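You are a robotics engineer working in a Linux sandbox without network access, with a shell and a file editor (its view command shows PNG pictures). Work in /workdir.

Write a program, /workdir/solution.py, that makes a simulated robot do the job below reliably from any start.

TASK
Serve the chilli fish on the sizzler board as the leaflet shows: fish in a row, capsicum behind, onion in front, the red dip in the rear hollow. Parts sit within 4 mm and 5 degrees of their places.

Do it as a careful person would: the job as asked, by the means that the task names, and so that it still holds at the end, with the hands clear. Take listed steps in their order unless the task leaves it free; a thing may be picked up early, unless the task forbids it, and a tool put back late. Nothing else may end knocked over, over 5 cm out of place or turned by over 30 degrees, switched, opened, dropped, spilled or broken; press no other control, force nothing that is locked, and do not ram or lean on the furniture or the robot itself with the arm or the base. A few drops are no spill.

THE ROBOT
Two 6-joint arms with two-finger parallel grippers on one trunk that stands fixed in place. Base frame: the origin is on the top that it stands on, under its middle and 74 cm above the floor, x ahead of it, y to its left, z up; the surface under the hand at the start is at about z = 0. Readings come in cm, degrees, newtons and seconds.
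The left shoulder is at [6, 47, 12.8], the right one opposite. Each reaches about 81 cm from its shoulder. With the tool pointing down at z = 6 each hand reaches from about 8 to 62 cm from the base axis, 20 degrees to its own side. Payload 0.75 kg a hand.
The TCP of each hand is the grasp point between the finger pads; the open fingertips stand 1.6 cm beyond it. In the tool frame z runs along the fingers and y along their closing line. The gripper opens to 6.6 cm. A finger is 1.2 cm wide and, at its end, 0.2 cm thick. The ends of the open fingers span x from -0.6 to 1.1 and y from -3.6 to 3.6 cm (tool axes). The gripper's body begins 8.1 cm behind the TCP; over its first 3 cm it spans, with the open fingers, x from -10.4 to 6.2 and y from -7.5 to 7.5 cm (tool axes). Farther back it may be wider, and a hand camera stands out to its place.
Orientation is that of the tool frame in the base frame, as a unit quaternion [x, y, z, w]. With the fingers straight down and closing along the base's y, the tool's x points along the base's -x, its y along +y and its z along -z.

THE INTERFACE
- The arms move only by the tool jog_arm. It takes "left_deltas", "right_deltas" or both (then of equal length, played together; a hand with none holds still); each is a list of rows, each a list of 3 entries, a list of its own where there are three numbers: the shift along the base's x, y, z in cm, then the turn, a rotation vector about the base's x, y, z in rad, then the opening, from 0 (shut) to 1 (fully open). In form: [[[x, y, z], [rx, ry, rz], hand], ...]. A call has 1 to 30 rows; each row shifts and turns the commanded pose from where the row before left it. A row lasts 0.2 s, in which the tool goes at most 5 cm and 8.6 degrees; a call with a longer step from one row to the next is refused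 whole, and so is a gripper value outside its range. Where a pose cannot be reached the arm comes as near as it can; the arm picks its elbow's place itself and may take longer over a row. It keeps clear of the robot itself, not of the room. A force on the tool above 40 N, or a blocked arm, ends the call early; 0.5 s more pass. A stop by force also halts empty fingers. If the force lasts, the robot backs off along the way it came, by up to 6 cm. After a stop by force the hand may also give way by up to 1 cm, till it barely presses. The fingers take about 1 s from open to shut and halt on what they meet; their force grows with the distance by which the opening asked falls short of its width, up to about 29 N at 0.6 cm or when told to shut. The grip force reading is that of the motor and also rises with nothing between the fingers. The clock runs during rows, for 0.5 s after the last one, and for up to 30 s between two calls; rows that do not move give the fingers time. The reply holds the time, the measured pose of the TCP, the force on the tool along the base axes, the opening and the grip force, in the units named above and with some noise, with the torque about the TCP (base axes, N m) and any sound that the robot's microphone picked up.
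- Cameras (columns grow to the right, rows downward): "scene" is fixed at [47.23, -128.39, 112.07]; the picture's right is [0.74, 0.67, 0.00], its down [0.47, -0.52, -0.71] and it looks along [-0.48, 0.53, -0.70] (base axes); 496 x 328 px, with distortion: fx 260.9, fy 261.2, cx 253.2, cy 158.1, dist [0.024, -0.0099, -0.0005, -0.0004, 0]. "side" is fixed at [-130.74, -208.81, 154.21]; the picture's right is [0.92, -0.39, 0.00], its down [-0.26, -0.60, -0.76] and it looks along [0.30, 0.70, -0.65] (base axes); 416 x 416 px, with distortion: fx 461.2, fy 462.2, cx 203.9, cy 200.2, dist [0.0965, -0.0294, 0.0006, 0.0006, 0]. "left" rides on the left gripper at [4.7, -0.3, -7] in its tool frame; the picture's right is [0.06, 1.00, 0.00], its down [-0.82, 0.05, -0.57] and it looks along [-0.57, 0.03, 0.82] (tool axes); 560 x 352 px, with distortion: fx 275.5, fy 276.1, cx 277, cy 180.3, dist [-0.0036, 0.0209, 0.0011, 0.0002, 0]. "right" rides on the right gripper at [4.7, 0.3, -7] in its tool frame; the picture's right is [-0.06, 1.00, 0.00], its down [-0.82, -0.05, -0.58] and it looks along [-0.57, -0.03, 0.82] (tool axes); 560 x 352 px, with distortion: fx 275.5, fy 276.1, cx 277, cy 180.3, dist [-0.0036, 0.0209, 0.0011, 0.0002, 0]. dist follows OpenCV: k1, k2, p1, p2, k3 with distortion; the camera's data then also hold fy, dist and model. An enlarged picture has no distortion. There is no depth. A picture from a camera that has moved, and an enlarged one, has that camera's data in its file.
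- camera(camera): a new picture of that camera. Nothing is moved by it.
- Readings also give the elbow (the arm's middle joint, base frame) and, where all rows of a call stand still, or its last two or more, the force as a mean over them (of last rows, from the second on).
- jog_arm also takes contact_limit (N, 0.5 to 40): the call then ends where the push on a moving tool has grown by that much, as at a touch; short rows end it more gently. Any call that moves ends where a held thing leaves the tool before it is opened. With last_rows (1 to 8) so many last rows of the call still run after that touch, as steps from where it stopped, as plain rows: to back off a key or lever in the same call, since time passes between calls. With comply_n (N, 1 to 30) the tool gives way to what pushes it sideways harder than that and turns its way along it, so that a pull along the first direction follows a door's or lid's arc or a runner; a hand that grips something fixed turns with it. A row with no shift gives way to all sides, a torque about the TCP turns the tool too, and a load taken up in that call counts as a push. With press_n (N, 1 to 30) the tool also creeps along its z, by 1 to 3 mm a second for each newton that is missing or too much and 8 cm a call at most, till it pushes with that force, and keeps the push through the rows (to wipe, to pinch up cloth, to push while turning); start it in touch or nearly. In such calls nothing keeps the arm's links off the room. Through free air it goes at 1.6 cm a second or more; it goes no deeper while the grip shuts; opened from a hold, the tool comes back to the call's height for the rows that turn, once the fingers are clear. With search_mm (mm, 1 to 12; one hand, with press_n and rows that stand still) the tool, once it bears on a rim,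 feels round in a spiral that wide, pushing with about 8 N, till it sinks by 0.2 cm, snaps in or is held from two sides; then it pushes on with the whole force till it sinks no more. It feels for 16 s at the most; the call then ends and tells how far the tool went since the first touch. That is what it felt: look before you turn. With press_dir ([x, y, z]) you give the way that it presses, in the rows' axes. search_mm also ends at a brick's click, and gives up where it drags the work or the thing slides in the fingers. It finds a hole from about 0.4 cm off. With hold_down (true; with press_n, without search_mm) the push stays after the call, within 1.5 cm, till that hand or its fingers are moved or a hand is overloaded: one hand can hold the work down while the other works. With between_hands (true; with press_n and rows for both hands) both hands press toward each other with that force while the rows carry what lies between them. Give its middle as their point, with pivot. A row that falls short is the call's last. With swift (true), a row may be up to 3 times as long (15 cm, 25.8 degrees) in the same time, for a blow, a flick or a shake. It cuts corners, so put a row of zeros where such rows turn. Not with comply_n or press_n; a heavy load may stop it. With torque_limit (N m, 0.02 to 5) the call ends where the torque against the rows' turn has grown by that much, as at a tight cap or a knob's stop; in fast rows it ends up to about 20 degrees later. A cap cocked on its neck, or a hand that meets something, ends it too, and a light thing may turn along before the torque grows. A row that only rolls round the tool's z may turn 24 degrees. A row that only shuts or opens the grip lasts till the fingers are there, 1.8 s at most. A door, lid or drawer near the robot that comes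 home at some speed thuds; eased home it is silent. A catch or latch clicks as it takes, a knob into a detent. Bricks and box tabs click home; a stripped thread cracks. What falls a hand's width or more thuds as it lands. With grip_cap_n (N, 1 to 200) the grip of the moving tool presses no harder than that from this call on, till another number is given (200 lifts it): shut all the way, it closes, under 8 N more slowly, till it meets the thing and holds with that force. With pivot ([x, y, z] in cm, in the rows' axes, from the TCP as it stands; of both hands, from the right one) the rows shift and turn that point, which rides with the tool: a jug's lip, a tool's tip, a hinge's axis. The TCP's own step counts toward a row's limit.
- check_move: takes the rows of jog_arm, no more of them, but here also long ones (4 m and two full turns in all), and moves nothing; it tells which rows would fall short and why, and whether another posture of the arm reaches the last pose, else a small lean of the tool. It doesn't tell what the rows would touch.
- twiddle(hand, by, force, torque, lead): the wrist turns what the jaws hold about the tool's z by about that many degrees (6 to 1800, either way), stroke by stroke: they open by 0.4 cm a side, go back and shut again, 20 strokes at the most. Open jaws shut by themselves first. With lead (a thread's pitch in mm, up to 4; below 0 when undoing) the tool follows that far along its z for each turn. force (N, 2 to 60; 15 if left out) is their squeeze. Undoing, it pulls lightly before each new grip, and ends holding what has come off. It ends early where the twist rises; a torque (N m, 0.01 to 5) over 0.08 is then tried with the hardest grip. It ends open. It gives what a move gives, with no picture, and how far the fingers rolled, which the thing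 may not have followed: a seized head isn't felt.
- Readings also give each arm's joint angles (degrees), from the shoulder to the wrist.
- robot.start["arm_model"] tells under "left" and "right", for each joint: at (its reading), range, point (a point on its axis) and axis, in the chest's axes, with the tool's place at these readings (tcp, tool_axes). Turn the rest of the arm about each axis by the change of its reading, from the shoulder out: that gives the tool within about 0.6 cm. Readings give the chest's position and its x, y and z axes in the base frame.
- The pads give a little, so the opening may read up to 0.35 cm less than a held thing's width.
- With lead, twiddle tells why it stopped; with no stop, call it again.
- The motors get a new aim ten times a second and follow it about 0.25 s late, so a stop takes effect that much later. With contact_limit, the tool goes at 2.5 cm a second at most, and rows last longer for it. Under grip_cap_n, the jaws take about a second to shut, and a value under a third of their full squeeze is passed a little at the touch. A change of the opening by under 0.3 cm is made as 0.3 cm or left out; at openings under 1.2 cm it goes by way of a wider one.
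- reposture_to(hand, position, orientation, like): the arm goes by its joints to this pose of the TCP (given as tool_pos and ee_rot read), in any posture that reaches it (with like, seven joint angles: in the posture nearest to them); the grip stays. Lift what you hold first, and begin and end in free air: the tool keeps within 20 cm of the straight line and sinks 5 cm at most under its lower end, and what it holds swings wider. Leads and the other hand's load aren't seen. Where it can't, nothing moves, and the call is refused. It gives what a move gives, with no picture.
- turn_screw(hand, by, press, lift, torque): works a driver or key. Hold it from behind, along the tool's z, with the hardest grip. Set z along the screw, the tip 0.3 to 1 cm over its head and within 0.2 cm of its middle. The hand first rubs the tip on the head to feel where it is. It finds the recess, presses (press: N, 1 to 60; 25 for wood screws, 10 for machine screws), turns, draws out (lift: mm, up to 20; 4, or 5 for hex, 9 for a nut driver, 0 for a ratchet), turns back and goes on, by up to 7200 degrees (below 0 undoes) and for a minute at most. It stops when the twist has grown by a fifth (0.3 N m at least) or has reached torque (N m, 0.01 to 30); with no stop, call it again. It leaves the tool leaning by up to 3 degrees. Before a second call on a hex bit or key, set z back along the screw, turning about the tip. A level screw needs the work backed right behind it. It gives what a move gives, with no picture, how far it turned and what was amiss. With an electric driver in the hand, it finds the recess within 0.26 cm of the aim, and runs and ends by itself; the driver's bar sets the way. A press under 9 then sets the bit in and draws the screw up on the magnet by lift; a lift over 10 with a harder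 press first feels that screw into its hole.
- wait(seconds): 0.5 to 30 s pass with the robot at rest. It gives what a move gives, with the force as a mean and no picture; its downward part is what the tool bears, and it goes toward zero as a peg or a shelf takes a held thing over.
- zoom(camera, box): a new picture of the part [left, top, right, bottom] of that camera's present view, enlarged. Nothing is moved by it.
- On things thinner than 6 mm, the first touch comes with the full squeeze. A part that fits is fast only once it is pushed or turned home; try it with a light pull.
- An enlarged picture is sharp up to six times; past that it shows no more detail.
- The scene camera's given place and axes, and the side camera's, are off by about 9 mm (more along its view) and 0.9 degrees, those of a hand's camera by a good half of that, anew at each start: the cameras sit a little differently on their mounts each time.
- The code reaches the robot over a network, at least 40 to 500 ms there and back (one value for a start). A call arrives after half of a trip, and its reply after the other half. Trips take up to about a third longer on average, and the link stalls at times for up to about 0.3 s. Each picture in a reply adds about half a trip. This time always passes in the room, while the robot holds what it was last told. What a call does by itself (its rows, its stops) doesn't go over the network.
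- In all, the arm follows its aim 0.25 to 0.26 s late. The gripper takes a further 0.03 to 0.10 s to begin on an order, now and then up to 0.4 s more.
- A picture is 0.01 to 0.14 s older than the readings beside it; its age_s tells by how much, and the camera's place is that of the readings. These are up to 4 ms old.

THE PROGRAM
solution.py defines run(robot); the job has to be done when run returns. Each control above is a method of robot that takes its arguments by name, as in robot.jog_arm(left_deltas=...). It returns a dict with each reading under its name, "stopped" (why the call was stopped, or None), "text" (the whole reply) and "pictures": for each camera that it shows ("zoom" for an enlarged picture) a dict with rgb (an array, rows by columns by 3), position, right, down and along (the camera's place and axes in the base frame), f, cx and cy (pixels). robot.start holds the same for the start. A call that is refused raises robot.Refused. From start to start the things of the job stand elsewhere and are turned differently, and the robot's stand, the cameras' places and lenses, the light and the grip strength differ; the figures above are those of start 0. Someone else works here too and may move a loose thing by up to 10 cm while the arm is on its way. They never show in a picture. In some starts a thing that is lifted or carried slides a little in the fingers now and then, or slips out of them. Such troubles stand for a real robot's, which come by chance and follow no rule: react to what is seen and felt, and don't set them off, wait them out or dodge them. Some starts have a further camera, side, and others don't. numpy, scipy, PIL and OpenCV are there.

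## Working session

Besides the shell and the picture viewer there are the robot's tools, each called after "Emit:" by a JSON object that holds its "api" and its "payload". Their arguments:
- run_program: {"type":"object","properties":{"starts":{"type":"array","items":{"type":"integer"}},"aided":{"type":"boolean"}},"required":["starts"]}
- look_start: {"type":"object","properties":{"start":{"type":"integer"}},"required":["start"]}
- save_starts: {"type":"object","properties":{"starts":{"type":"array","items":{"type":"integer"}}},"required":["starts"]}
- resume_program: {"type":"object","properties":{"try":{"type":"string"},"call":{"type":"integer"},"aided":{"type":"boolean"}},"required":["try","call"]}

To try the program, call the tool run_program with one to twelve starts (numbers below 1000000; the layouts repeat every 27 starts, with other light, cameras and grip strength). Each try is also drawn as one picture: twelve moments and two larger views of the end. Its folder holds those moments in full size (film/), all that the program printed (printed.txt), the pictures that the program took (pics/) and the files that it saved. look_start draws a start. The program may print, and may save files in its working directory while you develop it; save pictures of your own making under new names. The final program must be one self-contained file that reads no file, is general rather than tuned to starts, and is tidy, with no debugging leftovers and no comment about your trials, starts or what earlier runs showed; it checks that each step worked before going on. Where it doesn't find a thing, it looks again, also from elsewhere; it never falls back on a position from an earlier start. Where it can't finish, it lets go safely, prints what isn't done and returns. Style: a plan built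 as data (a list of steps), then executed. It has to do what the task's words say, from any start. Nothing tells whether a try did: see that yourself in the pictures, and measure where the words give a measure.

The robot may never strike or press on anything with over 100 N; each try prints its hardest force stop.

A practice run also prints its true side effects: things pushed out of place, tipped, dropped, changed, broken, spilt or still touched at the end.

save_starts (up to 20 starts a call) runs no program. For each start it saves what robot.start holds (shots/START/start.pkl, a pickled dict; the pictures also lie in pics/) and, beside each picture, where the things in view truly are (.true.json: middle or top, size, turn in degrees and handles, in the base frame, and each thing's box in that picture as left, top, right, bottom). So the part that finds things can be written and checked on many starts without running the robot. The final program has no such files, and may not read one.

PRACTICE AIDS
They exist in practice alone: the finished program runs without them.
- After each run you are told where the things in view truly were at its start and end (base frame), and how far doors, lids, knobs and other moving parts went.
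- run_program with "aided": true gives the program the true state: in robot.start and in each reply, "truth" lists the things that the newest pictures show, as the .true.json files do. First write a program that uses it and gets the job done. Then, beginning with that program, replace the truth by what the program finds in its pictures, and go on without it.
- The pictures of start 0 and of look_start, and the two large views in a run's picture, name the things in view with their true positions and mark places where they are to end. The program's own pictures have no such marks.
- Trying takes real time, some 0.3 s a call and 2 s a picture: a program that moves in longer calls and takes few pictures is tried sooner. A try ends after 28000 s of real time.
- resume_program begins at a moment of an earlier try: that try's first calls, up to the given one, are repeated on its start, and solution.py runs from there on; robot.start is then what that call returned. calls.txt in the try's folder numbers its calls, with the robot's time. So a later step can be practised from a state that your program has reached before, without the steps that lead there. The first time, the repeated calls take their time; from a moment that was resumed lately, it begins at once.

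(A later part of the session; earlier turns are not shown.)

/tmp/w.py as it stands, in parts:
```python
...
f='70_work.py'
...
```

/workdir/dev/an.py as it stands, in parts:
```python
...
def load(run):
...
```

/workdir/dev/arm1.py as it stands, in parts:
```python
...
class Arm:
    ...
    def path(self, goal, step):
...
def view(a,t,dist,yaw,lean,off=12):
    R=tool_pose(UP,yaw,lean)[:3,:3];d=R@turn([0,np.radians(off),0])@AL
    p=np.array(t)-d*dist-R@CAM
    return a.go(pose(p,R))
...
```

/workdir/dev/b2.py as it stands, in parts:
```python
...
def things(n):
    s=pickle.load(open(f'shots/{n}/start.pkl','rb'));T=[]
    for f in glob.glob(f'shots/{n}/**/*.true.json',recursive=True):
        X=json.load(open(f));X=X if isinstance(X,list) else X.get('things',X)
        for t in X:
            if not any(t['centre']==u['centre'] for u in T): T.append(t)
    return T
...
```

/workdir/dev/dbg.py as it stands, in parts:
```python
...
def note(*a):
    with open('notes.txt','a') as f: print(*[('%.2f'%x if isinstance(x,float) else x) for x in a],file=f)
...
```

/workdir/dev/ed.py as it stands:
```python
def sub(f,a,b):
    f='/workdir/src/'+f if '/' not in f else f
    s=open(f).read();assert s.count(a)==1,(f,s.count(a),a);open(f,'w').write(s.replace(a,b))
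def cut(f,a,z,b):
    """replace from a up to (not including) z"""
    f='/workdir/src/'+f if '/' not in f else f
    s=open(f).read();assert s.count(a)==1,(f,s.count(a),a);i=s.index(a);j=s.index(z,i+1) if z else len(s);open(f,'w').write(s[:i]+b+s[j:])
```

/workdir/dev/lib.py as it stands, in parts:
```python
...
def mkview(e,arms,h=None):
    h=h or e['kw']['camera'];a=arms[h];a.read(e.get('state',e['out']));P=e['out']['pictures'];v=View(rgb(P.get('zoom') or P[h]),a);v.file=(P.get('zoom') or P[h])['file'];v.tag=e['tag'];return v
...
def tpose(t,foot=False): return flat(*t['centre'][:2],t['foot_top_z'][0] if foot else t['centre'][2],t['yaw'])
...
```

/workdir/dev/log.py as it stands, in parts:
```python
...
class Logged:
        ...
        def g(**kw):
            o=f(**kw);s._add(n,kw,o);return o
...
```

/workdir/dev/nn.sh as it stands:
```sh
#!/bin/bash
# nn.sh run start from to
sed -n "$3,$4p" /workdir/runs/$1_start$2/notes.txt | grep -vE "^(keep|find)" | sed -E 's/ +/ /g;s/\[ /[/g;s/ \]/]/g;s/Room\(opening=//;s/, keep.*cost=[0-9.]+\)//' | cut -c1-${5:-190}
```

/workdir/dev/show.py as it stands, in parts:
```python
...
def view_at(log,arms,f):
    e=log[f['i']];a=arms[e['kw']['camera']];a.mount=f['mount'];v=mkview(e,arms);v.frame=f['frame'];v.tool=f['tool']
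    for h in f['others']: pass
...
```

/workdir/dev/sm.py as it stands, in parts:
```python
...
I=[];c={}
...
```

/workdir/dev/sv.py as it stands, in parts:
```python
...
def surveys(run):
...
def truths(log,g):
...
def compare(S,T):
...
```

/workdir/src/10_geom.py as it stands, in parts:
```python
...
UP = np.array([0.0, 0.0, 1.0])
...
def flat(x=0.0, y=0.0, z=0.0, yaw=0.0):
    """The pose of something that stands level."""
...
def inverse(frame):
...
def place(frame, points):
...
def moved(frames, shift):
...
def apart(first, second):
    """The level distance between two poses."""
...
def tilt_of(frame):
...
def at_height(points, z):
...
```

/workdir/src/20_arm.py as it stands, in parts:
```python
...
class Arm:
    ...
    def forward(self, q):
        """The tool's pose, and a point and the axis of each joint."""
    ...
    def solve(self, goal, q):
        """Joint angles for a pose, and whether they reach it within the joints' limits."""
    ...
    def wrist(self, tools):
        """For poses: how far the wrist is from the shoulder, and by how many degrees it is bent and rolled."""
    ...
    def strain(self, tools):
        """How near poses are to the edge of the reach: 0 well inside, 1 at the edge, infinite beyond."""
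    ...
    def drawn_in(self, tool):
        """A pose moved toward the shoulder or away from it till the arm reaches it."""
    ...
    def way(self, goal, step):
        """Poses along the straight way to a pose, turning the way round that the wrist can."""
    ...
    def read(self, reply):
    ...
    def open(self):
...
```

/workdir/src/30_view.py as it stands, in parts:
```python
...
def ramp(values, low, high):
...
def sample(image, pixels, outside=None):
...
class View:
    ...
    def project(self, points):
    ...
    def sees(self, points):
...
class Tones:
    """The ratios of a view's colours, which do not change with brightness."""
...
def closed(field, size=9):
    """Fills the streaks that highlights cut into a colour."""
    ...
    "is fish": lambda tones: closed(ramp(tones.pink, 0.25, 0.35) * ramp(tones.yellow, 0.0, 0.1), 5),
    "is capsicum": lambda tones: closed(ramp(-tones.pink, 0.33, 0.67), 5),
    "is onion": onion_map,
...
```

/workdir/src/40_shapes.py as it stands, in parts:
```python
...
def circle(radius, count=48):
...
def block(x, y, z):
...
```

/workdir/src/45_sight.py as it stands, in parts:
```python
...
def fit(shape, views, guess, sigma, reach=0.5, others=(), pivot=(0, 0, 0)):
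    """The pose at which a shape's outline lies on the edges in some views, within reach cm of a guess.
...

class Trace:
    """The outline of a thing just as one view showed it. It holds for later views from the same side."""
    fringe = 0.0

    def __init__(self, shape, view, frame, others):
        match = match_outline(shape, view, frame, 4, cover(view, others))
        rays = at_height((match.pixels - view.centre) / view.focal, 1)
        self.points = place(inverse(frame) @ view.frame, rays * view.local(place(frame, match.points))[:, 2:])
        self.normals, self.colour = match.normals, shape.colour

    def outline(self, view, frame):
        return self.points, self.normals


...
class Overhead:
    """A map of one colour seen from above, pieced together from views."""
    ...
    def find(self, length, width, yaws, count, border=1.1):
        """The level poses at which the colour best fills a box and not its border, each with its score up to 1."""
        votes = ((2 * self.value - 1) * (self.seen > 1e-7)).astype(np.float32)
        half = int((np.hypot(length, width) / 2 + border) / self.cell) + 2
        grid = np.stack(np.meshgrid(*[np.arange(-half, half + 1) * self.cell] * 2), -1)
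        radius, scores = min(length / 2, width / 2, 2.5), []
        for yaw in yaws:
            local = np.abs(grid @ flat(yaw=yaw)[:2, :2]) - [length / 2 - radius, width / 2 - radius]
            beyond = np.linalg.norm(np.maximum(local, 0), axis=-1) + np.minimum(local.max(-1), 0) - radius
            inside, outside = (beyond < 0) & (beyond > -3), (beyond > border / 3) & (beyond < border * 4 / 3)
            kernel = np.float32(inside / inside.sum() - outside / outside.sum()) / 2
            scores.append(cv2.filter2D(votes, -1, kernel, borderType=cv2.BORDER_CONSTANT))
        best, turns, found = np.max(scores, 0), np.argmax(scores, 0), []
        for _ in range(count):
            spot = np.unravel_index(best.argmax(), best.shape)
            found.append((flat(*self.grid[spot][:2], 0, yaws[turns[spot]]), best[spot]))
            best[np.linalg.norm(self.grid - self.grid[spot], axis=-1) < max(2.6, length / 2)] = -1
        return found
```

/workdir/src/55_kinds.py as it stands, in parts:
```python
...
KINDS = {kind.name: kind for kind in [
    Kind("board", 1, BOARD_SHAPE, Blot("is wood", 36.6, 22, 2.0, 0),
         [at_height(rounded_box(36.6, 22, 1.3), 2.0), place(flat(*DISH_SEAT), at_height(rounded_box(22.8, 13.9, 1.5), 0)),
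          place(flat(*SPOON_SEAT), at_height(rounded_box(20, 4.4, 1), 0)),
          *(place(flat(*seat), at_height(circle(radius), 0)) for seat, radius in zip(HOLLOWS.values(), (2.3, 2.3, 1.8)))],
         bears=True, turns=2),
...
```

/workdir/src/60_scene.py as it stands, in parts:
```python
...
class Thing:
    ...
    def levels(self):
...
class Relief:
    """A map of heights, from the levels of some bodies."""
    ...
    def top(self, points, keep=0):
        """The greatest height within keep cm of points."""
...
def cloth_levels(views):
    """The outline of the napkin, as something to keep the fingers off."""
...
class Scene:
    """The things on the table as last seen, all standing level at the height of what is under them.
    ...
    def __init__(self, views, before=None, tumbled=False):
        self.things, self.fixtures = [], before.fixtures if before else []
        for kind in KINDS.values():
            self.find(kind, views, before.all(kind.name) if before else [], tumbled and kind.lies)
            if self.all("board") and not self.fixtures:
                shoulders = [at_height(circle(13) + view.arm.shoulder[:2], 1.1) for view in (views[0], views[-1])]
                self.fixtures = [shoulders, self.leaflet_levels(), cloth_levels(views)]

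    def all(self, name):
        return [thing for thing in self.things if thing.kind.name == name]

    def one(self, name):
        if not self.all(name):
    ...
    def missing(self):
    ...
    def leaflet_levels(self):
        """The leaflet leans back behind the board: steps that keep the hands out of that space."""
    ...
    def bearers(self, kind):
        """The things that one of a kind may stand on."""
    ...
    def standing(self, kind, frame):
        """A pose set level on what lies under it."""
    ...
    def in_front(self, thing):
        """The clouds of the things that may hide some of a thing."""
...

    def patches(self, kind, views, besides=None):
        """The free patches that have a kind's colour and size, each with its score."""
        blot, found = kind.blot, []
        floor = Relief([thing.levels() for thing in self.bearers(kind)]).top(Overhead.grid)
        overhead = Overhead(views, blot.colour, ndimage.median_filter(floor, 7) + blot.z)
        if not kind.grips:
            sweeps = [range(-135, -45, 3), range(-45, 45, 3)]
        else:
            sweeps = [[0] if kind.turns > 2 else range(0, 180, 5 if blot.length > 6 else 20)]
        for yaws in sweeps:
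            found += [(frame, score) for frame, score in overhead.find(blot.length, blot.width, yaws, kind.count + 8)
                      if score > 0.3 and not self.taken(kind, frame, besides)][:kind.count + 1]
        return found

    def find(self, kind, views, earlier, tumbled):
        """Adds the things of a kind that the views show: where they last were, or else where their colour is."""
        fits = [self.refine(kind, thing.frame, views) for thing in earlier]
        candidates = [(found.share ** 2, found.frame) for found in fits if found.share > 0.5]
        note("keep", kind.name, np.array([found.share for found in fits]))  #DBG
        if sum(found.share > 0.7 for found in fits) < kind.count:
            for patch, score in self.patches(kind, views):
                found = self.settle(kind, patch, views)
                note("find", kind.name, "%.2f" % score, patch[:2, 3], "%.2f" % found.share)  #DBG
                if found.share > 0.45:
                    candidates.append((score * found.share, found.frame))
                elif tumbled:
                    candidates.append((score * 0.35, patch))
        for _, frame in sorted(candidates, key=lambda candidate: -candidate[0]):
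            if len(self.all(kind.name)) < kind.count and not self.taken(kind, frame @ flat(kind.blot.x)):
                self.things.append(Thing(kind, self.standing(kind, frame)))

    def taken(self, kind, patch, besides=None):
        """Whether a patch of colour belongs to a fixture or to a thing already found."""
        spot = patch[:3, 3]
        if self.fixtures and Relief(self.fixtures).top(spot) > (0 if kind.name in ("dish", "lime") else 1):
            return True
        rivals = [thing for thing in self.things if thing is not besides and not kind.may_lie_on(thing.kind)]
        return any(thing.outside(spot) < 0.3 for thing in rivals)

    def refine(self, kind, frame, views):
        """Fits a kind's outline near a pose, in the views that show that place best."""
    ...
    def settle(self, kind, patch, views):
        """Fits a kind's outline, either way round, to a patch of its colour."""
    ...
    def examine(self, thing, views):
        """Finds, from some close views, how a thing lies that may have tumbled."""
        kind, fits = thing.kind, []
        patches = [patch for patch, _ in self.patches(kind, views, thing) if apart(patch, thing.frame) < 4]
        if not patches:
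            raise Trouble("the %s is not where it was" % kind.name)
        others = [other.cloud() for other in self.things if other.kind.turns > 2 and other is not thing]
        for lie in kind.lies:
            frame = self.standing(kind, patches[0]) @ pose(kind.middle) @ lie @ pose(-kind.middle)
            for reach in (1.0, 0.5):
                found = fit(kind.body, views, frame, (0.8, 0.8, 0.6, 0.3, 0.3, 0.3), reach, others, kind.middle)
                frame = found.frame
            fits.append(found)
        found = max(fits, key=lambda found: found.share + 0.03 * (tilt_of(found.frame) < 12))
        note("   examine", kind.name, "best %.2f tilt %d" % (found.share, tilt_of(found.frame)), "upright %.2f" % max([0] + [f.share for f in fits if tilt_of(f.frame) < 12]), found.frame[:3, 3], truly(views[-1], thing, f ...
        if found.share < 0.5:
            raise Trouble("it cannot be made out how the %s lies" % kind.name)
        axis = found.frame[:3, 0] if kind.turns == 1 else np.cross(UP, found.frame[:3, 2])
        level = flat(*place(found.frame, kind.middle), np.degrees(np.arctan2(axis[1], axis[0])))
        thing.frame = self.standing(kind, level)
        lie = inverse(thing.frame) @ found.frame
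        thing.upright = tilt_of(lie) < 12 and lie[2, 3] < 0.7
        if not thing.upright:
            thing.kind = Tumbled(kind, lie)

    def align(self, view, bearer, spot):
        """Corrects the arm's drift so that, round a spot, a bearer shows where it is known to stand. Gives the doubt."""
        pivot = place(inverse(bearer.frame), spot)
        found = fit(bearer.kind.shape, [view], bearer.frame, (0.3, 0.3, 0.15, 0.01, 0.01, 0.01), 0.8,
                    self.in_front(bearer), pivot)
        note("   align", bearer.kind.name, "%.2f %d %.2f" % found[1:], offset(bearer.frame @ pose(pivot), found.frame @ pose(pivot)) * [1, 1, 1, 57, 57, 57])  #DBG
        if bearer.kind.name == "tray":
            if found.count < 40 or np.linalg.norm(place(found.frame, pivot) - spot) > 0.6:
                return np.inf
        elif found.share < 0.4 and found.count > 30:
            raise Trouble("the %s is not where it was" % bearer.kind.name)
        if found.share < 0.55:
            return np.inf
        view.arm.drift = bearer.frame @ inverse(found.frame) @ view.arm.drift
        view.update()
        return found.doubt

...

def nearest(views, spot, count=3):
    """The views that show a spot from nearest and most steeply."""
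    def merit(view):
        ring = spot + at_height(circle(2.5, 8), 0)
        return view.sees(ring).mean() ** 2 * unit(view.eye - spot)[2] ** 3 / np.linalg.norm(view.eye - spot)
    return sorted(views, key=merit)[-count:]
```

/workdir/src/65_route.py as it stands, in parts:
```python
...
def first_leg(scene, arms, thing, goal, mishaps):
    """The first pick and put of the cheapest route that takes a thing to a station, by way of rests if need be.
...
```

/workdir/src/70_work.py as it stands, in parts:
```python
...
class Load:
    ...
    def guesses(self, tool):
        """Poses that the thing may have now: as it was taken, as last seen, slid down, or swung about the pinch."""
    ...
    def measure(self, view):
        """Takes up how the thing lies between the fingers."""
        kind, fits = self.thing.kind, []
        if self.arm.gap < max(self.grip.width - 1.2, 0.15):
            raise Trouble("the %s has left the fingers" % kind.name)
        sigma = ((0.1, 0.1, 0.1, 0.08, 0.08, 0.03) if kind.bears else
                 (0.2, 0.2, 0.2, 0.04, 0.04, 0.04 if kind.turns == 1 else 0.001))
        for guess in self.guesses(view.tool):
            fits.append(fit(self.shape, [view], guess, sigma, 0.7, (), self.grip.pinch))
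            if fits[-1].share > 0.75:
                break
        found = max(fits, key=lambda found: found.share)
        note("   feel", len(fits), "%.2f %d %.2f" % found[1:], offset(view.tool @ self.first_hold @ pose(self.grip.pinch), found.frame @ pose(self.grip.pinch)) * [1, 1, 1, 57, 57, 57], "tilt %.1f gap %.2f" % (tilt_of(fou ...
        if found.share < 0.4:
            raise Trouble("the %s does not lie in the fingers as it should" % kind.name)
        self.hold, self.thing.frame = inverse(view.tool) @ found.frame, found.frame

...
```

View /workdir/pics/m.png

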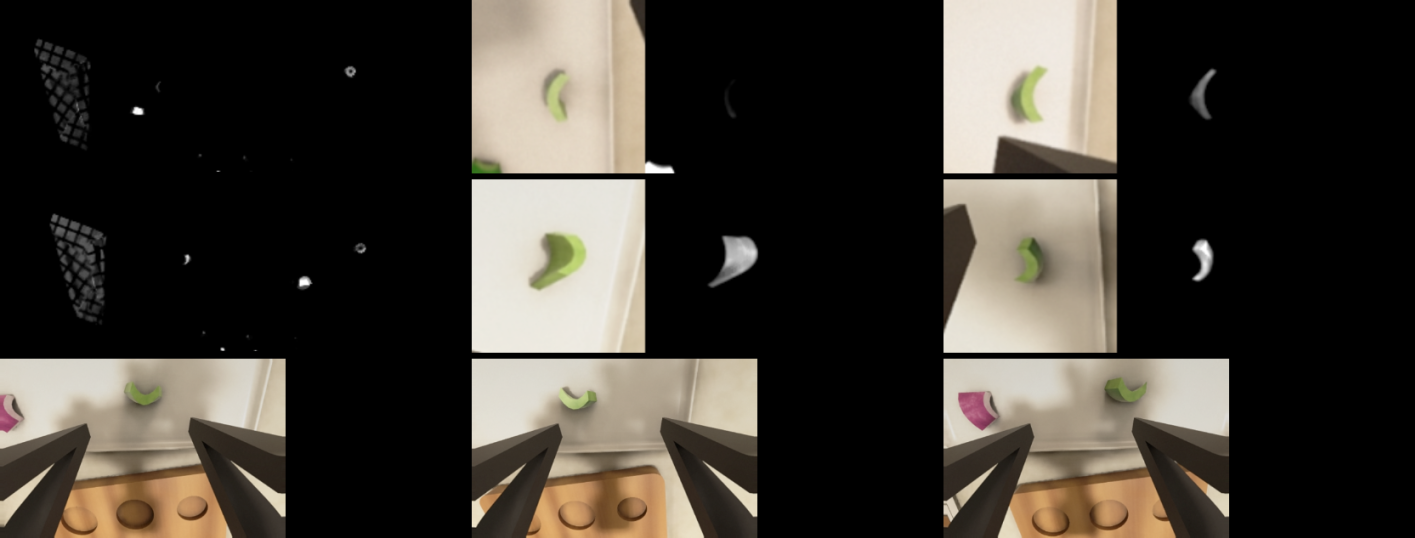

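```bash
cd /workdir && cat > dev/y3.py <<'E'
from show import *
import lib
lib.note=lambda *a:None;lib.truly=lambda *a:''
import sv
def st(x): return np.percentile(x,[5,50,95])
for run,after,c in(('runs/019_start2',602,(34.6,-22.4)),('runs/019_start10',775,(33.4,-13.5))):
    log,arms,G=sv.surveys(run);g=[g for g in G if g[0]>after][0];V=[mkview(log[i],arms) for i in g]
    for v in nearest(V,np.r_[c,1.5],3):
        p=v.project(np.r_[c,1.5]).astype(int);t=Tones(v);sl=np.s_[max(p[1]-40,0):p[1]+40,max(p[0]-40,0):p[0]+40]
        m=ndimage.binary_erosion(t.pink[sl]<-.15,iterations=1)
        if m.any(): print('flesh',m.sum(),st(t.pink[sl][m]),st(t.yellow[sl][m]),'ground',st(t.pink[sl][t.pink[sl]>-.1]),st(t.yellow[sl][t.pink[sl]>-.1]))
for run in sorted(glob.glob('runs/01[79]*')):
    log,arms,G=sv.surveys(run);g=G[0];V=[mkview(log[i],arms) for i in g];d=[t for t in log[0]['out']['truth'] if 'dish' in t['name']][0]
    P=place(tpose(d,1),block(np.linspace(-7,7,15),np.linspace(-3.5,3.5,8),[.45]))
    for v in nearest(V,P.mean(0),1):
        t=Tones(v);ok=v.sees(P);u=v.project(P[ok]);print(run[5:],'leaf',st(sample(t.pink,u)),st(sample(t.yellow,u)))
E
python3 dev/y3.py
```

```text
flesh 82 [-0.605 -0.481 -0.302] [0.449 0.628 0.741] ground [-0.017  0.002  0.057] [0.097 0.155 0.218]
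flesh 247 [-0.373 -0.327 -0.246] [0.384 0.466 0.517] ground [-0.001  0.01   0.021] [0.105 0.115 0.166]
flesh 391 [-0.497 -0.426 -0.272] [0.388 0.563 0.669] ground [0.001 0.009 0.02 ] [0.042 0.053 0.142]
flesh 40 [-0.391 -0.323 -0.245] [0.367 0.495 0.559] ground [-0.019  0.     0.039] [0.044 0.172 0.282]
flesh 740 [-0.596 -0.53  -0.315] [0.442 0.696 0.792] ground [-0.023 -0.015 -0.01 ] [0.041 0.051 0.108]
flesh 342 [-0.666 -0.544 -0.302] [0.443 0.676 0.795] ground [-0.02  -0.008  0.004] [0.117 0.162 0.182]
017_start1 leaf [-0.315 -0.218 -0.157] [0.305 0.406 0.571]
017_start16 leaf [-0.243 -0.167 -0.12 ] [0.249 0.387 0.5  ]
017_start25 leaf [-0.313 -0.213 -0.142] [0.238 0.345 0.472]
017_start7 leaf [-0.295 -0.227 -0.166] [0.359 0.438 0.555]
017_start8 leaf [-0.299 -0.213 -0.142] [0.341 0.42  0.523]
017_start9 leaf [-0.222 -0.17  -0.125] [0.297 0.348 0.412]
019_start10 leaf [-0.216 -0.145 -0.099] [0.146 0.219 0.304]
019_start2 leaf [-0.201 -0.154 -0.112] [0.225 0.278 0.343]
019_start21 leaf [-0.284 -0.215 -0.157] [0.241 0.346 0.436]
019_start26 leaf [-0.188 -0.127 -0.082] [0.11  0.173 0.253]
019_start4 leaf [-0.218 -0.169 -0.133] [0.26  0.302 0.357]
019_start9 leaf [-0.201 -0.154 -0.107] [0.272 0.327 0.385]
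```

```bash
cd /workdir && rm -rf old/src_019 && cp -r src old/src_019 && python3 - <<'E'
import sys;sys.path.insert(0,'dev')
from ed import *
sub('30_view.py','closed(ramp(-tones.pink, 0.33, 0.67), 5)','closed(ramp(-tones.pink, 0.23, 0.42), 5)')
sub('45_sight.py','''        votes = ((2 * self.value - 1) * (self.seen > 1e-7)).astype(np.float32)
''','''        votes = np.float32(np.where(self.seen > 1e-7, 2 * self.value - 1, 0 if length > 15 else -1))
''')
cut('60_scene.py','    def patches(','    def find(','''    def patches(self, kind, views, least, besides=None):
        """The free patches that have a kind's colour and size, each with its score of at least so much."""
        blot, found = kind.blot, []
        floor = Relief([thing.levels() for thing in self.bearers(kind)]).top(Overhead.grid)
        overhead = Overhead(views, blot.colour, ndimage.median_filter(floor, 7) + blot.z)
        if kind.grips:
            green = kind.name in ("dish", "lime", "capsicum")
            overhead.value[Relief(self.fixtures).top(overhead.grid, 0.8) > (0 if green else 1)] = 0
            sweeps = [[0] if kind.turns > 2 else range(0, 180, 5 if blot.length > 6 else 20)]
        else:
            sweeps = [range(-135, -45, 3), range(-45, 45, 3)]
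        for yaws in sweeps:
            found += [(frame, score) for frame, score in overhead.find(blot.length, blot.width, yaws, kind.count + 8)
                      if score > least and not self.taken(kind, frame, besides)][:kind.count + 1]
        return found

''')
sub('60_scene.py','for patch, score in self.patches(kind, views):','for patch, score in self.patches(kind, views, 0.12 if tumbled else 0.3):')
sub('60_scene.py','self.patches(kind, views, thing) if','self.patches(kind, views, 0.12, thing) if')
sub('60_scene.py','''        if self.fixtures and Relief(self.fixtures).top(spot) > (0 if kind.name in ("dish", "lime") else 1):
            return True
''','''        if self.fixtures and Relief(self.fixtures).top(spot) > 1:
            return True
''')
E
cat > dev/y2.py <<'E'
from show import *
import lib
lib.note=lambda *a:print(*a) if 'capsicum' in a or 'onion' in a else None;lib.truly=lambda *a:''
import sv
lib.note=lambda *a:print(*a) if 'capsicum' in a or 'onion' in a else None
for run,after,c in(('runs/019_start2',602,(34.6,-22.4)),('runs/019_start10',775,(33.4,-13.5))):
    log,arms,G=sv.surveys(run);g=[g for g in G if g[0]>after][0];V=[mkview(log[i],arms) for i in g]
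    S=Scene(V,None,True);print(sv.compare(S,sv.truths(log,g)))
F=pickle.load(open(run+'/fits.pkl','rb'));f=[f for f in F if f['i']==770][0];v0=view_at(log,arms,f);a=v0.arm;a.drift=v0.tool@inverse(a.forward(v0.reading+a.bias)[0])
V=[mkview(log[i],arms) for i in(770,772,774)];t=min(S.all('capsicum'),key=lambda t:apart(t.frame,flat(*c)));S.examine(t,V);print(t.upright,tilt_of(t.kind.lie),t.frame,t.kind.lie)
g=first_leg(S,list(arms.values()),t,None,[]);print(' leg %.1f %s w%.1f -> %s tilt %d'%(g.cost,g.arm.side,g.grip.width,g.end.frame[:3,3],tilt_of(g.end.frame@t.kind.lie)),g.grip.pinch)
E
python3 dev/y2.py
```

```text
Traceback (most recent call last):
  File "/workdir/dev/y2.py", line 8, in <module>
    S=Scene(V,None,True);print(sv.compare(S,sv.truths(log,g)))
  File "/workdir/src/60_scene.py", line 61, in __init__
    self.find(kind, views, before.all(kind.name) if before else [], tumbled and kind.lies)
    ~~~~~~~~~^^^^^^^^^^^^^^^^^^^^^^^^^^^^^^^^^^^^^^^^^^^^^^^^^^^^^^^^^^^^^^^^^^^^^^^^^^^^^
  File "/workdir/src/60_scene.py", line 127, in find
    note("keep", kind.name, np.array([found.share for found in fits]))  #DBG
    ~~~~^^^^^^^^^^^^^^^^^^^^^^^^^^^^^^^^^^^^^^^^^^^^^^^^^^^^^^^^^^^^^^
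  File "/workdir/dev/y2.py", line 5, in <lambda>
    lib.note=lambda *a:print(*a) if 'capsicum' in a or 'onion' in a else None
                                    ^^^^^^^^^^^^^^^
ValueError: The truth value of an empty array is ambiguous. Use `array.size > 0` to check that an array is not empty.
```

```bash
cd /workdir && sed -i "s/if 'capsicum' in a or 'onion' in a else/if str(a[1]) in ('capsicum','onion') else/" dev/y2.py && python3 dev/y2.py; dev/nn.sh 019 2 336 342 150; dev/nn.sh 019 4 322 327 150; dev/nn.sh 019 2 1030 1040 150;  dev/nn.sh 019 21 262 268 150
```

```text
keep capsicum []
find capsicum 0.92 [ 42.8 -28.8] 0.90
find capsicum 0.89 [30.4 37.6] 0.35
find capsicum 0.36 [ 35.2 -22.4] 0.41
keep onion []
find onion 0.92 [ 49.6 -30.8] 0.93
find onion 0.90 [ 47.6 -25.6] 0.95
find onion 0.38 [ 16.8 -70.8] 0.00
 MISS capsicum[34.6, -22.4, 1.5] t90 EXTRA capsicum[30. 38.] MISS lime[30.0, 37.6, 1.5] t0 EXTRA lime[35.  5.]
keep capsicum []
find capsicum 0.91 [39.6 23.2] 0.92
find capsicum 0.80 [29.6 40.8] 0.39
find capsicum 0.63 [ 32.8 -13.6] 0.49
keep onion []
find onion 0.94 [ 47.2 -21.6] 0.75
find onion 0.92 [ 47.2 -12.8] 0.81
find onion 0.25 [35.2 26.4] 0.59
 YAW capsicum[33.3, -13.4, 1.5] -169 t90 Z capsicum 0.4/0.1
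   examine capsicum best 0.65 tilt 92 upright 0.32 [ 33.104 -14.551   1.882] 
False 92.41329365208857 [[  0.984   0.18    0.     33.324]
 [ -0.18    0.984   0.    -13.372]
 [  0.      0.      1.      0.4  ]
 [  0.      0.      0.      1.   ]] [[ 0.996  0.093  0.004 -0.005]
 [ 0.    -0.042  0.999 -1.199]
 [ 0.093 -0.995 -0.042  1.482]
 [ 0.     0.     0.     1.   ]]
 leg 7.9 right w3.5 -> [ 26.302 -11.342   1.342] tilt 26 [ 0.022 -0.41   1.199]
 align board 0.99 61 0.06 [-0.08 -0.04 -0.02 0.04 0.07 0.26]
 measure fish 0.86 45 0.01 [27.68 -1.25 1.98] -33.1 TRUE-est [-0.1 0.05 -0.] yaw -0.1 tilt 0 pic 447
CHECK fish 3 17.05 -30.0 t=769 far
LEG left [0. 0.2 1.3] 4.55 tip 0.60 lean 0 cost 5.1 [27.68 -1.25] -> [38.77 11.7 1.9] -3 tilt 0
 align dish 0.99 75 0.09 [0.17 0.17 0. -0.11 0.2 0.01]
 align board 0.39 68 0.27 [-0.08 0.06 0.03 -0.11 0.01 -2.52]
TROUBLE fish the board is not where it was
 measure capsicum 0.94 38 0.02 [29.41 -7.4 1.98] 154.5 TRUE-est [0.04 -0.21 0.07] yaw 0.2 tilt 0 pic 382
CHECK capsicum 1 23.35 -118.7 t=635 far
LEG left [0. 0.25 0.8] 3.60 tip 0.56 lean 20 cost 6.7 [29.41 -7.39] -> [42.85 11.7 1.9] -86 tilt 0
 align dish 0.98 34 0.07 [0.2 0.1 0.1 0.19 -0.46 0.06]
 align board 0.25 47 0.30 [-0. 0. -0. -0.62 -0.04 -2.45]
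TROUBLE capsicum the board is not where it was
 align tray 1.00 40 0.06 [0.04 0.14 -0.05 -0.11 -0.03 0.06]
 measure chilli dip 0.99 51 0.01 [48.56 36.69 0.45] -6.3 TRUE-est [0.14 -0.15 -0.05] yaw -86.9 tilt 0 pic 1547
CHECK chilli dip 0 43.97 86.9 t=2820 far
LEG left [0. 0. 3.3] 5.60 tip 2.50 lean 29 cost 7.9 [48.56 36.69] -> [41.91 -6.77 1.4] 146 tilt 0
 home chilli dip 0.96 51 0.02 [48.63 36.63 0.43] 23.7 TRUE-est [0.07 -0.09 -0.03] yaw -116.9 tilt 0 pic 1549
 home chilli dip 0.98 51 0.01 [48.52 36.69 0.38] 23.7 TRUE-est [0.17 -0.14 0.02] yaw -116.9 tilt 0 pic 1553
 home chilli dip 0.98 51 0.01 [48.54 36.68 0.37] 23.7 TRUE-est [0.16 -0.14 0.03] yaw -116.9 tilt 0 pic 1555
 at 0.7 [0.01 -0.01 -0.01 0. -0. 0.] [-0.2 -0.7 1.8]
 shut 5.45 5.60 8.30
 feel 1 0.99 51 0.05 [-0.01 -0. 0.05 0.12 0.28 -0.] tilt 0.4 gap 5.45 TRUE-est [0.16 -0.15 -0.04] yaw -116.9 tilt 0 pic 1559
TROUBLE chilli dip a pose is out of the left arm's reach
 set [0.01 0.19 0.14 0.19 -0.06 0.01] [1.1 0.2 2.]
 align dish 0.96 53 0.05 [0.31 0.05 0.1 -0.08 -0.11 -0.29]
 measure fish 0.86 45 0.01 [41.2 7.61 1.88] 2.5 TRUE-est [0.2 -0.03 -0.01] yaw -1.3 tilt 0 pic 345
CHECK fish 1 0.14 -0.0 t=614 (0.0 0.0 0.0|-1|0)
 align tray 0.84 43 0.16 [-0.02 0.04 0.01 0.03 -0.33 0.42]
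 measure fish 0.09 43 0.06 [34.42 -30.42 0.41] -42.1 TRUE-est [-7.49 -0.35 -0.04] yaw 1.3 tilt 0 pic 349
TROUBLE fish the fish is not where it was
```

```bash
cd /workdir && python3 - <<'E'
import pickle
for s,a in((2,447),(4,382)):
    F=pickle.load(open('runs/019_start%d/fits.pkl'%s,'rb'));print([(f['i'],f['kind'],round(f['found'][1],2)) for f in F if a<f['i']<a+5])
E
python3 dev/sm.py 019 2:449 4:384; cp pics/m.png pics/m1.png; python3 dev/sm.py 019 2:449 4:384 -c wood; python3 -c "
import cv2,numpy as np;cv2.imwrite('pics/m.png',np.vstack([cv2.imread('pics/m1.png'),cv2.imread('pics/m.png')]))"
```

```text
[(450, 'dish', np.float64(0.99)), (450, 'board', np.float64(0.39))]
[(385, 'dish', np.float64(0.98)), (385, 'board', np.float64(0.25))]Traceback (most recent call last):
  File "/workdir/dev/sm.py", line 13, in <module>
    else: I.append(img(mkview(log[i],arms)))
                       ~~~~~~^^^^^^^^^^^^^
  File "/workdir/dev/lib.py", line 9, in mkview
    h=h or e['kw']['camera'];a=arms[h];a.read(e.get('state',e['out']));P=e['out']['pictures'];v=View(rgb(P.get('zoom') or P[h]),a);v.file=(P.get('zoom') or P[h])['file'];v.tag=e['tag'];return v
           ~~~~~~~^^^^^^^^^^
KeyError: 'camera'
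Traceback (most recent call last):
  File "/workdir/dev/sm.py", line 13, in <module>
    else: I.append(img(mkview(log[i],arms)))
                       ~~~~~~^^^^^^^^^^^^^
  File "/workdir/dev/lib.py", line 9, in mkview
    h=h or e['kw']['camera'];a=arms[h];a.read(e.get('state',e['out']));P=e['out']['pictures'];v=View(rgb(P.get('zoom') or P[h]),a);v.file=(P.get('zoom') or P[h])['file'];v.tag=e['tag'];return v
           ~~~~~~~^^^^^^^^^^
KeyError: 'camera'
```

```bash
cd /workdir && cat > dev/sm2.sh <<'E'
#!/bin/bash
# sm2.sh colour args... : picture over colour map
cd /workdir; c=$1; shift; python3 dev/sm.py "$@"; cp pics/m.png pics/m1.png; python3 dev/sm.py "$@" -c "$c"; python3 -c "
import cv2,numpy as np;cv2.imwrite('pics/m.png',np.vstack([cv2.imread('pics/m1.png'),cv2.imread('pics/m.png')]))"
E
chmod +x dev/sm2.sh; dev/sm2.sh wood 019 2:450 4:385
```

```text
(no output)
```

View /workdir/pics/m.png

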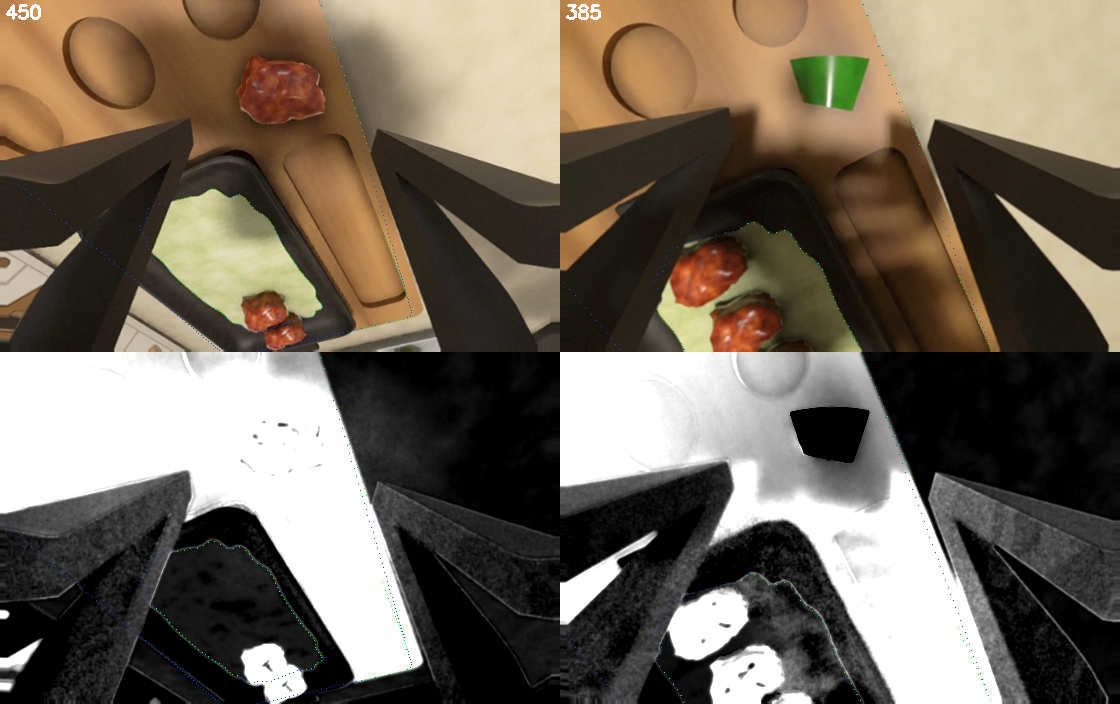

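```bash
cd /workdir && python3 - <<'E'
import sys;sys.path.insert(0,'dev')
from ed import *
sub('60_scene.py','''        found = fit(bearer.kind.shape, [view], bearer.frame, (0.3, 0.3, 0.15, 0.01, 0.01, 0.01), 0.8,
                    self.in_front(bearer), pivot)
''','''        sigma, others = (0.3, 0.3, 0.15, 0.01, 0.01, 0.01), self.in_front(bearer)
        found = best((fit(bearer.kind.shape, [view], bearer.frame, sigma, reach, others, pivot) for reach in (0.8, 0.3)), 0.7)
''')
cut('60_scene.py','        kind, fits = thing.kind, []\n        sigma = (0.6','\n\ndef nearest','''        kind, others = thing.kind, self.in_front(thing)
        sigma = (0.6, 0.6, 0.12, 0.01, 0.01, 0.2 if kind.turns == 1 else 0.001)
        shifts = at_height(np.r_[[[0, 0]], circle(0.9, 6)[:6 * search]], 0)
        return best((fit(kind.shape, [view], moved(thing.frame, shift), sigma, reach, others, kind.middle)
                     for shift in shifts), 0.68)
''')
sub('45_sight.py','''class Trace:''','''def best(fits, enough):
    """The first of some fits whose share is enough, or else the best of them."""
    tried = []
    for found in fits:
        tried.append(found)
        if found.share > enough:
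            break
    return max(tried, key=lambda found: found.share)


class Trace:''')
sub('70_work.py','''        kind, fits = self.thing.kind, []
        if self.arm.gap''','''        kind = self.thing.kind
        if self.arm.gap''')
cut('70_work.py','        for guess in self.guesses(view.tool):','        note("   feel"','''        found = best((fit(self.shape, [view], guess, sigma, 0.7, (), self.grip.pinch)
                      for guess in self.guesses(view.tool)), 0.75)
''')
sub('70_work.py','note("   feel", len(fits), ','note("   feel", ')
# two passes
cut('60_scene.py','        for kind in KINDS.values():\n            self.find','    def all(','''        for kind in KINDS.values():
            self.find(kind, views, before.all(kind.name) if before else [])
            if self.all("board") and not self.fixtures:
                shoulders = [at_height(circle(13) + view.arm.shoulder[:2], 1.1) for view in (views[0], views[-1])]
                self.fixtures = [shoulders, self.leaflet_levels(), cloth_levels(views)]
        for kind in KINDS.values():
            if tumbled and kind.lies and kind.name in self.missing():
                self.add(kind, [(score, patch) for patch, score in self.patches(kind, views, 0.12)])

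''')
cut('60_scene.py','    def find(','    def taken(','''    def find(self, kind, views, earlier):
        """Adds the things of a kind that the views show: where they last were, or else where their colour is."""
        fits = [self.refine(kind, thing.frame, views) for thing in earlier]
        candidates = [(found.share ** 2, found.frame) for found in fits if found.share > 0.5]
        note("keep", kind.name, np.array([found.share for found in fits]))  #DBG
        if sum(found.share > 0.7 for found in fits) < kind.count:
            for patch, score in self.patches(kind, views, 0.3):
                found = self.settle(kind, patch, views)
                note("find", kind.name, "%.2f" % score, patch[:2, 3], "%.2f" % found.share)  #DBG
                if found.share > 0.45:
                    candidates.append((score * found.share, found.frame))
        self.add(kind, candidates)

    def add(self, kind, candidates):
        """Adds the things of a kind that are still missing, at the free poses with the best scores."""
        for _, frame in sorted(candidates, key=lambda candidate: -candidate[0]):
            if kind.name in self.missing() and not self.taken(kind, frame @ flat(kind.blot.x)):
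                self.things.append(Thing(kind, self.standing(kind, frame)))

''')
E
python3 dev/y2.py | grep -vE "^(keep|find)" | head -3; cat > dev/y4.py <<'E'
from show import *
import lib
lib.note=lambda *a:None;lib.truly=lambda *a:''
import sv
log,arms,G=sv.surveys('runs/019_start2');a=arms['left'];a.read(log[1559]['state']);print(a.pose,np.degrees(a.reading),np.degrees(a.range).T)
k=KINDS['chilli dip'];g=[g for g in k.grips if g.tool[2,0]>.45]
for g in g:
    goal=flat(41.91,-6.77,1.4,146)@g.tool;print(a.strain(goal),a.strain(moved(goal,5*UP)),a.wrist(goal))
    if a.strain(goal)>1: continue
    q=a.reading
    for t in a.way(goal,2.5):
        t=a.drawn_in(moved(t,(8-t[2,3])*UP));q,ok=a.solve(t,q);print(t[:3,3],np.array(a.wrist(t)),np.degrees(q),ok)
E
python3 dev/y4.py
```

```text
 Z capsicum 0.4/0.1
 YAW capsicum[33.3, -13.4, 1.5] -169 t90 Z capsicum 0.4/0.1
   examine capsicum best 0.65 tilt 92 upright 0.32 [ 33.104 -14.551   1.882] 
[[-0.794 -0.404 -0.455 48.912]
 [-0.348  0.915 -0.205 36.992]
 [ 0.499 -0.004 -0.867  5.998]
 [ 0.     0.     0.     1.   ]] [  6.629  39.578  67.381  15.187 100.071  32.274] [[-175. -104.    2. -175. -105. -175.]
 [ 175.   70.  178.  175.  126.  175.]]
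0.12932647551870508 0.32928458327434373 (array(56.098), np.float64(51.27529192218581), np.float64(-146.33757772807536))
[48.912 36.992  8.   ] [ 53.819 101.738  29.919] [  6.479  38.299  65.877  15.097 101.792  29.877] True
[48.73  35.902  8.   ] [ 54.296 103.569  26.241] [  8.73   39.408  63.876  13.323 103.626  26.2  ] True
[48.549 34.812  8.   ] [ 54.748 105.273  22.484] [ 10.998  40.49   61.912  11.485 105.332  22.442] True
[48.367 33.723  8.   ] [ 55.174 106.84   18.642] [ 13.275  41.54   59.998   9.583 106.902  18.601] True
[48.186 32.633  8.   ] [ 55.571 108.26   14.715] [ 15.556  42.551  58.144   7.62  108.323  14.673] True
[48.005 31.543  8.   ] [ 55.939 109.519  10.701] [ 17.834  43.518  56.364   5.599 109.585  10.659] True
[47.823 30.454  8.   ] [ 56.276 110.607   6.602] [ 20.103  44.433  54.672   3.526 110.674   6.559] True
[47.642 29.364  8.   ] [ 56.582 111.509   2.425] [ 22.356  45.29   53.083   1.409 111.577   2.381] True
[47.46  28.274  8.   ] [ 56.855 112.214  -1.822] [ 24.588  46.079  51.613  -0.741 112.283  -1.868] True
[47.279 27.184  8.   ] [ 57.095 112.708  -6.129] [ 26.793  46.794  50.279  -2.912 112.778  -6.176] True
[47.097 26.095  8.   ] [ 57.301 112.981 -10.48 ] [ 28.966  47.425  49.096  -5.088 113.051 -10.529] True
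[46.916 25.005  8.   ] [ 57.473 113.023 -14.861] [ 31.102  47.965  48.081  -7.253 113.093 -14.912] True
[46.734 23.915  8.   ] [ 57.611 112.826 -19.252] [ 33.194  48.408  47.248  -9.389 112.896 -19.305] True
[46.553 22.825  8.   ] [ 57.714 112.387 -23.636] [ 35.239  48.747  46.609 -11.478 112.455 -23.69 ] True
[46.371 21.736  8.   ] [ 57.784 111.703 -27.995] [ 37.232  48.979  46.172 -13.502 111.77  -28.05 ] True
[46.19  20.646  8.   ] [ 57.821 110.777 -32.313] [ 39.168  49.102  45.939 -15.446 110.842 -32.369] True
[46.009 19.556  8.   ] [ 57.826 109.615 -36.578] [ 41.042  49.117  45.911 -17.297 109.678 -36.635] True
[45.827 18.467  8.   ] [ 57.8   108.227 -40.781] [ 42.851  49.028  46.08  -19.044 108.288 -40.838] True
[45.646 17.377  8.   ] [ 57.744 106.625 -44.919] [ 44.589  48.841  46.433 -20.68  106.683 -44.975] True
[45.464 16.287  8.   ] [ 57.66  104.823 -48.989] [ 46.253  48.565  46.954 -22.199 104.878 -49.045] True
[45.283 15.197  8.   ] [ 57.551 102.838 -52.998] [ 47.84   48.21   47.622 -23.6   102.889 -53.053] True
[45.101 14.108  8.   ] [ 57.419 100.687 -56.953] [ 49.344  47.788  48.416 -24.88  100.735 -57.006] True
[44.92  13.018  8.   ] [ 57.267  98.387 -60.865] [ 50.764  47.312  49.31  -26.039  98.431 -60.916] True
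[44.738 11.928  8.   ] [ 57.098  95.956 -64.747] [ 52.094  46.795  50.279 -27.075  95.996 -64.796] True
[44.557 10.839  8.   ] [ 56.916  93.411 -68.616] [ 53.333  46.251  51.297 -27.987  93.448 -68.663] True
[44.375  9.749  8.   ] [ 56.726  90.77  -72.49 ] [ 54.478  45.693  52.337 -28.773  90.803 -72.534] True
[44.194  8.659  8.   ] [ 56.531  88.05  -76.388] [ 55.526  45.136  53.375 -29.425  88.079 -76.429] True
[44.013  7.569  8.   ] [ 56.337  85.268 -80.332] [ 56.475  44.592  54.385 -29.939  85.292 -80.371] True
[43.831  6.48   8.   ] [ 56.15   82.442 -84.345] [ 57.324  44.075  55.342 -30.302  82.463 -84.381] True
[43.65  5.39  8.  ] [ 55.974  79.592 -88.452] [ 58.072  43.6    56.22  -30.501  79.609 -88.485] True
[43.468  4.3    8.   ] [ 55.816  76.74  -92.68 ] [ 58.719  43.18   56.995 -30.521  76.752 -92.71 ] True
[43.287  3.21   8.   ] [ 55.683  73.907 -97.058] [ 59.266  42.83   57.641 -30.34   73.915 -97.085] True
[43.105  2.121  8.   ] [  55.581   71.122 -101.616] [  59.714   42.563   58.132  -29.935   71.124 -101.641] True
[42.924  1.031  8.   ] [  55.516   68.413 -106.386] [  60.067   42.395   58.441  -29.28    68.411 -106.409] True
[42.742 -0.059  8.   ] [  55.496   65.818 -111.401] [  60.327   42.341   58.54   -28.345   65.811 -111.422] True
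[42.561 -1.148  8.   ] [  55.526   63.377 -116.691] [  60.499   42.419   58.398  -27.101   63.364 -116.711] True
[42.379 -2.238  8.   ] [  55.614   61.137 -122.284] [  60.591   42.645   57.982  -25.522   61.12  -122.303] True
[42.198 -3.328  8.   ] [  55.766   59.156 -128.198] [  60.607   43.041   57.255  -23.585   59.133 -128.217] True
[42.017 -4.418  8.   ] [  55.988   57.495 -134.44 ] [  60.557   43.628   56.174  -21.283   57.467 -134.46 ] True
[41.835 -5.507  8.   ] [  56.284   56.227 -140.996] [  60.45    44.433   54.686  -18.621   56.193 -141.019] True
[41.654 -6.597  8.   ] [  56.66    55.43  -147.827] [  60.294   45.49    52.725  -15.631   55.392 -147.853] True
inf inf (array(74.909), np.float64(125.41534934588378), np.float64(23.64320903857159))
```

```bash
cd /workdir && dev/nn.sh 019 21 722 800 150 | grep -vE "align|SURVEY" | grep -E "lime|LEG|set|put|feel"; grep -hE "(measure|examine) lime" runs/019_*/notes.txt | sed -E 's/ +/ /g;s/\[ /[/g' | awk '{print $1,$3,$4,$5,$6,$7,$8,$NF}' | paste - - - | column -t | cut -c1-200
```

```text
 put [0.46 -0.13 -1.24 -0.5 -0.08 -0.07] 0.00
 feel 1 0.78 32 0.01 [-0.02 0.03 -0.1 0.36 0. 0.] tilt 0.4 gap 3.80 TRUE-est [-0.05 -0.03 -0.21] yaw 139.1 tilt 1 pic 911
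 put [-0.05 0.03 -1.22 0.12 -0.16 0.24] 0.00
 feel 1 0.80 32 0.01 [-0.02 0.03 -0.08 0.41 -0.04 0.] tilt 0.7 gap 3.80 TRUE-est [-0.04 -0.03 -0.22] yaw 138.8 tilt 1 pic 914
 put [-0. -0.06 -0.71 -0.02 -0.06 0.04] 0.00
 set [0.12 -0.06 -0.18 -0.38 -0.32 0.08] [-2.6 5.1 2.2]
 measure lime 0.49 41 0.03 [32.22 -10.75 1.39] -42.8 TRUE-est [-0.06 -0. 0.06] yaw 139.0 tilt 1 pic 925
 measure lime 0.50 41 0.03 [32.18 -10.75 1.41] -42.8 TRUE-est [-0.02 0.01 0.04] yaw 139.0 tilt 1 pic 927
 measure lime 0.55 41 0.02 [32.19 -10.83 1.39] -42.8 TRUE-est [-0.03 0.09 0.06] yaw 139.0 tilt 1 pic 929
TROUBLE lime the lime is not where it was
 measure lime 0.50 41 0.03 [32.23 -10.74 1.39] -42.3 TRUE-est [-0.06 -0. 0.06] yaw 138.5 tilt 1 pic 960
 examine lime best 0.80 tilt 2 upright 0.80 [32.17 -10.65 1.53] TRUE-est [-0.03 -0.06 -0.08] yaw -84.7 tilt 1 pic 964
 measure lime 0.53 41 0.03 [32.21 -10.74 1.42] 49.5 TRUE-est [-0.05 0. 0.03] yaw 46.7 tilt 1 pic 966
 measure lime 0.53 41 0.02 [32.24 -10.76 1.42] 49.5 TRUE-est [-0.07 0.02 0.03] yaw 46.7 tilt 1 pic 969
TROUBLE lime the lime is not where it was
 measure lime 0.53 41 0.02 [32.2 -10.75 1.4] 36.2 TRUE-est [-0.04 0.01 0.05] yaw 60.0 tilt 1 pic 1000
 examine lime best 0.76 tilt 2 upright 0.76 [32.13 -10.71 1.46] TRUE-est [-0.01 -0.02 -0.01] yaw -173.7 tilt 1 pic 1004
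 measure lime 0.52 41 0.03 [32.19 -10.75 1.41] 70.9 TRUE-est [-0.03 0.01 0.04] yaw 25.2 tilt 1 pic 1006
 measure lime 0.50 41 0.03 [32.17 -10.74 1.38] 70.9 TRUE-est [-0.01 -0. 0.07] yaw 25.2 tilt 1 pic 1008
TROUBLE lime the lime is not where it wasbash: column: command not found
```

```bash
cd /workdir && grep -HE "(measure|examine) lime" runs/019_*/notes.txt | sed -E 's/ +/ /g;s/\[ /[/g;s/runs.019_start//;s/.notes.txt//' | sed -E 's/(measure lime [0-9.]+ [0-9]+).*TRUE-est/\1/;s/yaw.* pic//;s/lime //' | cut -c1-60 | paste - - -; dev/sm2.sh flesh 019 21:925,927
```

```text
10: measure 0.68 41 [-0.22 -0.1 -0. ]  1672	10: examine best 0.74 tilt 1 upright 0.74 [29.7 40.84 0.49] 	10: measure 0.96 41 [-0.19 -0.14 -0. ]  1678
10: measure 0.68 41 [0.07 -0.11 0.06]  1709	10: measure 0.64 41 [0.08 -0.08 0.05]  1738	2: measure 0.79 41 [0.05 -0.04 0.05]  1678
2: measure 0.69 41 [-0.19 0.08 -0.02]  1706	2: measure 0.69 41 [-0.16 0.08 -0.01]  1737	21: measure 0.66 41 [0.03 -0.14 -0.03]  888
21: examine best 0.80 tilt 0 upright 0.80 [28.3 31.26 0.6 ] 	21: measure 0.96 41 [0.09 -0.15 0. ]  894	21: measure 0.49 41 [-0.06 -0. 0.06]  925
21: measure 0.50 41 [-0.02 0.01 0.04]  927	21: measure 0.55 41 [-0.03 0.09 0.06]  929	21: measure 0.50 41 [-0.06 -0. 0.06]  960
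21: examine best 0.80 tilt 2 upright 0.80 [32.17 -10.65 1.53	21: measure 0.53 41 [-0.05 0. 0.03]  966	21: measure 0.53 41 [-0.07 0.02 0.03]  969
21: measure 0.53 41 [-0.04 0.01 0.05]  1000	21: examine best 0.76 tilt 2 upright 0.76 [32.13 -10.71 1.46	21: measure 0.52 41 [-0.03 0.01 0.04]  1006
21: measure 0.50 41 [-0.01 -0. 0.07]  1008	21: measure 0.53 41 [-0.04 -0.01 0.04]  1038	21: examine best 0.70 tilt 2 upright 0.70 [32.12 -10.68 1.55
21: measure 0.69 41 [-0.01 0.02 0.03]  1044	21: measure 0.52 41 [-0.04 -0.01 0.04]  1082	21: measure 0.69 41 [-0. 0.02 0.03]  1084
26: measure 0.65 41 [-0.04 -0.24 0. ]  854	26: examine best 0.75 tilt 1 upright 0.75 [28.99 40.73 0.48]	26: measure 0.96 41 [-0.04 -0.24 0.03]  860
26: measure 0.63 41 [-0.08 -0.15 -0. ]  889	26: measure 0.57 41 [-0.08 -0.12 0. ]  920	4: measure 0.71 41 [-0.14 -0.11 -0.01]  728
4: examine best 0.79 tilt 0 upright 0.79 [27.79 31.65 0.55] 	4: measure 0.97 41 [-0.18 -0.12 0.03]  734	4: measure 0.64 41 [0.08 -0.1 0.01]  763
4: measure 0.57 41 [0.07 -0.1 0.01]  802	9: measure 0.78 41 [-0.81 -0.3 -0.01]  1107	9: examine best 0.83 tilt 0 upright 0.83 [28.37 35.56 0.64] 
9: measure 0.96 41 [-0.89 -0.31 -0.01]  1113	9: measure 0.68 41 [0.09 -0.12 0.01]  1142	9: measure 0.83 41 [0.09 -0.11 -0.02]  1176
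```

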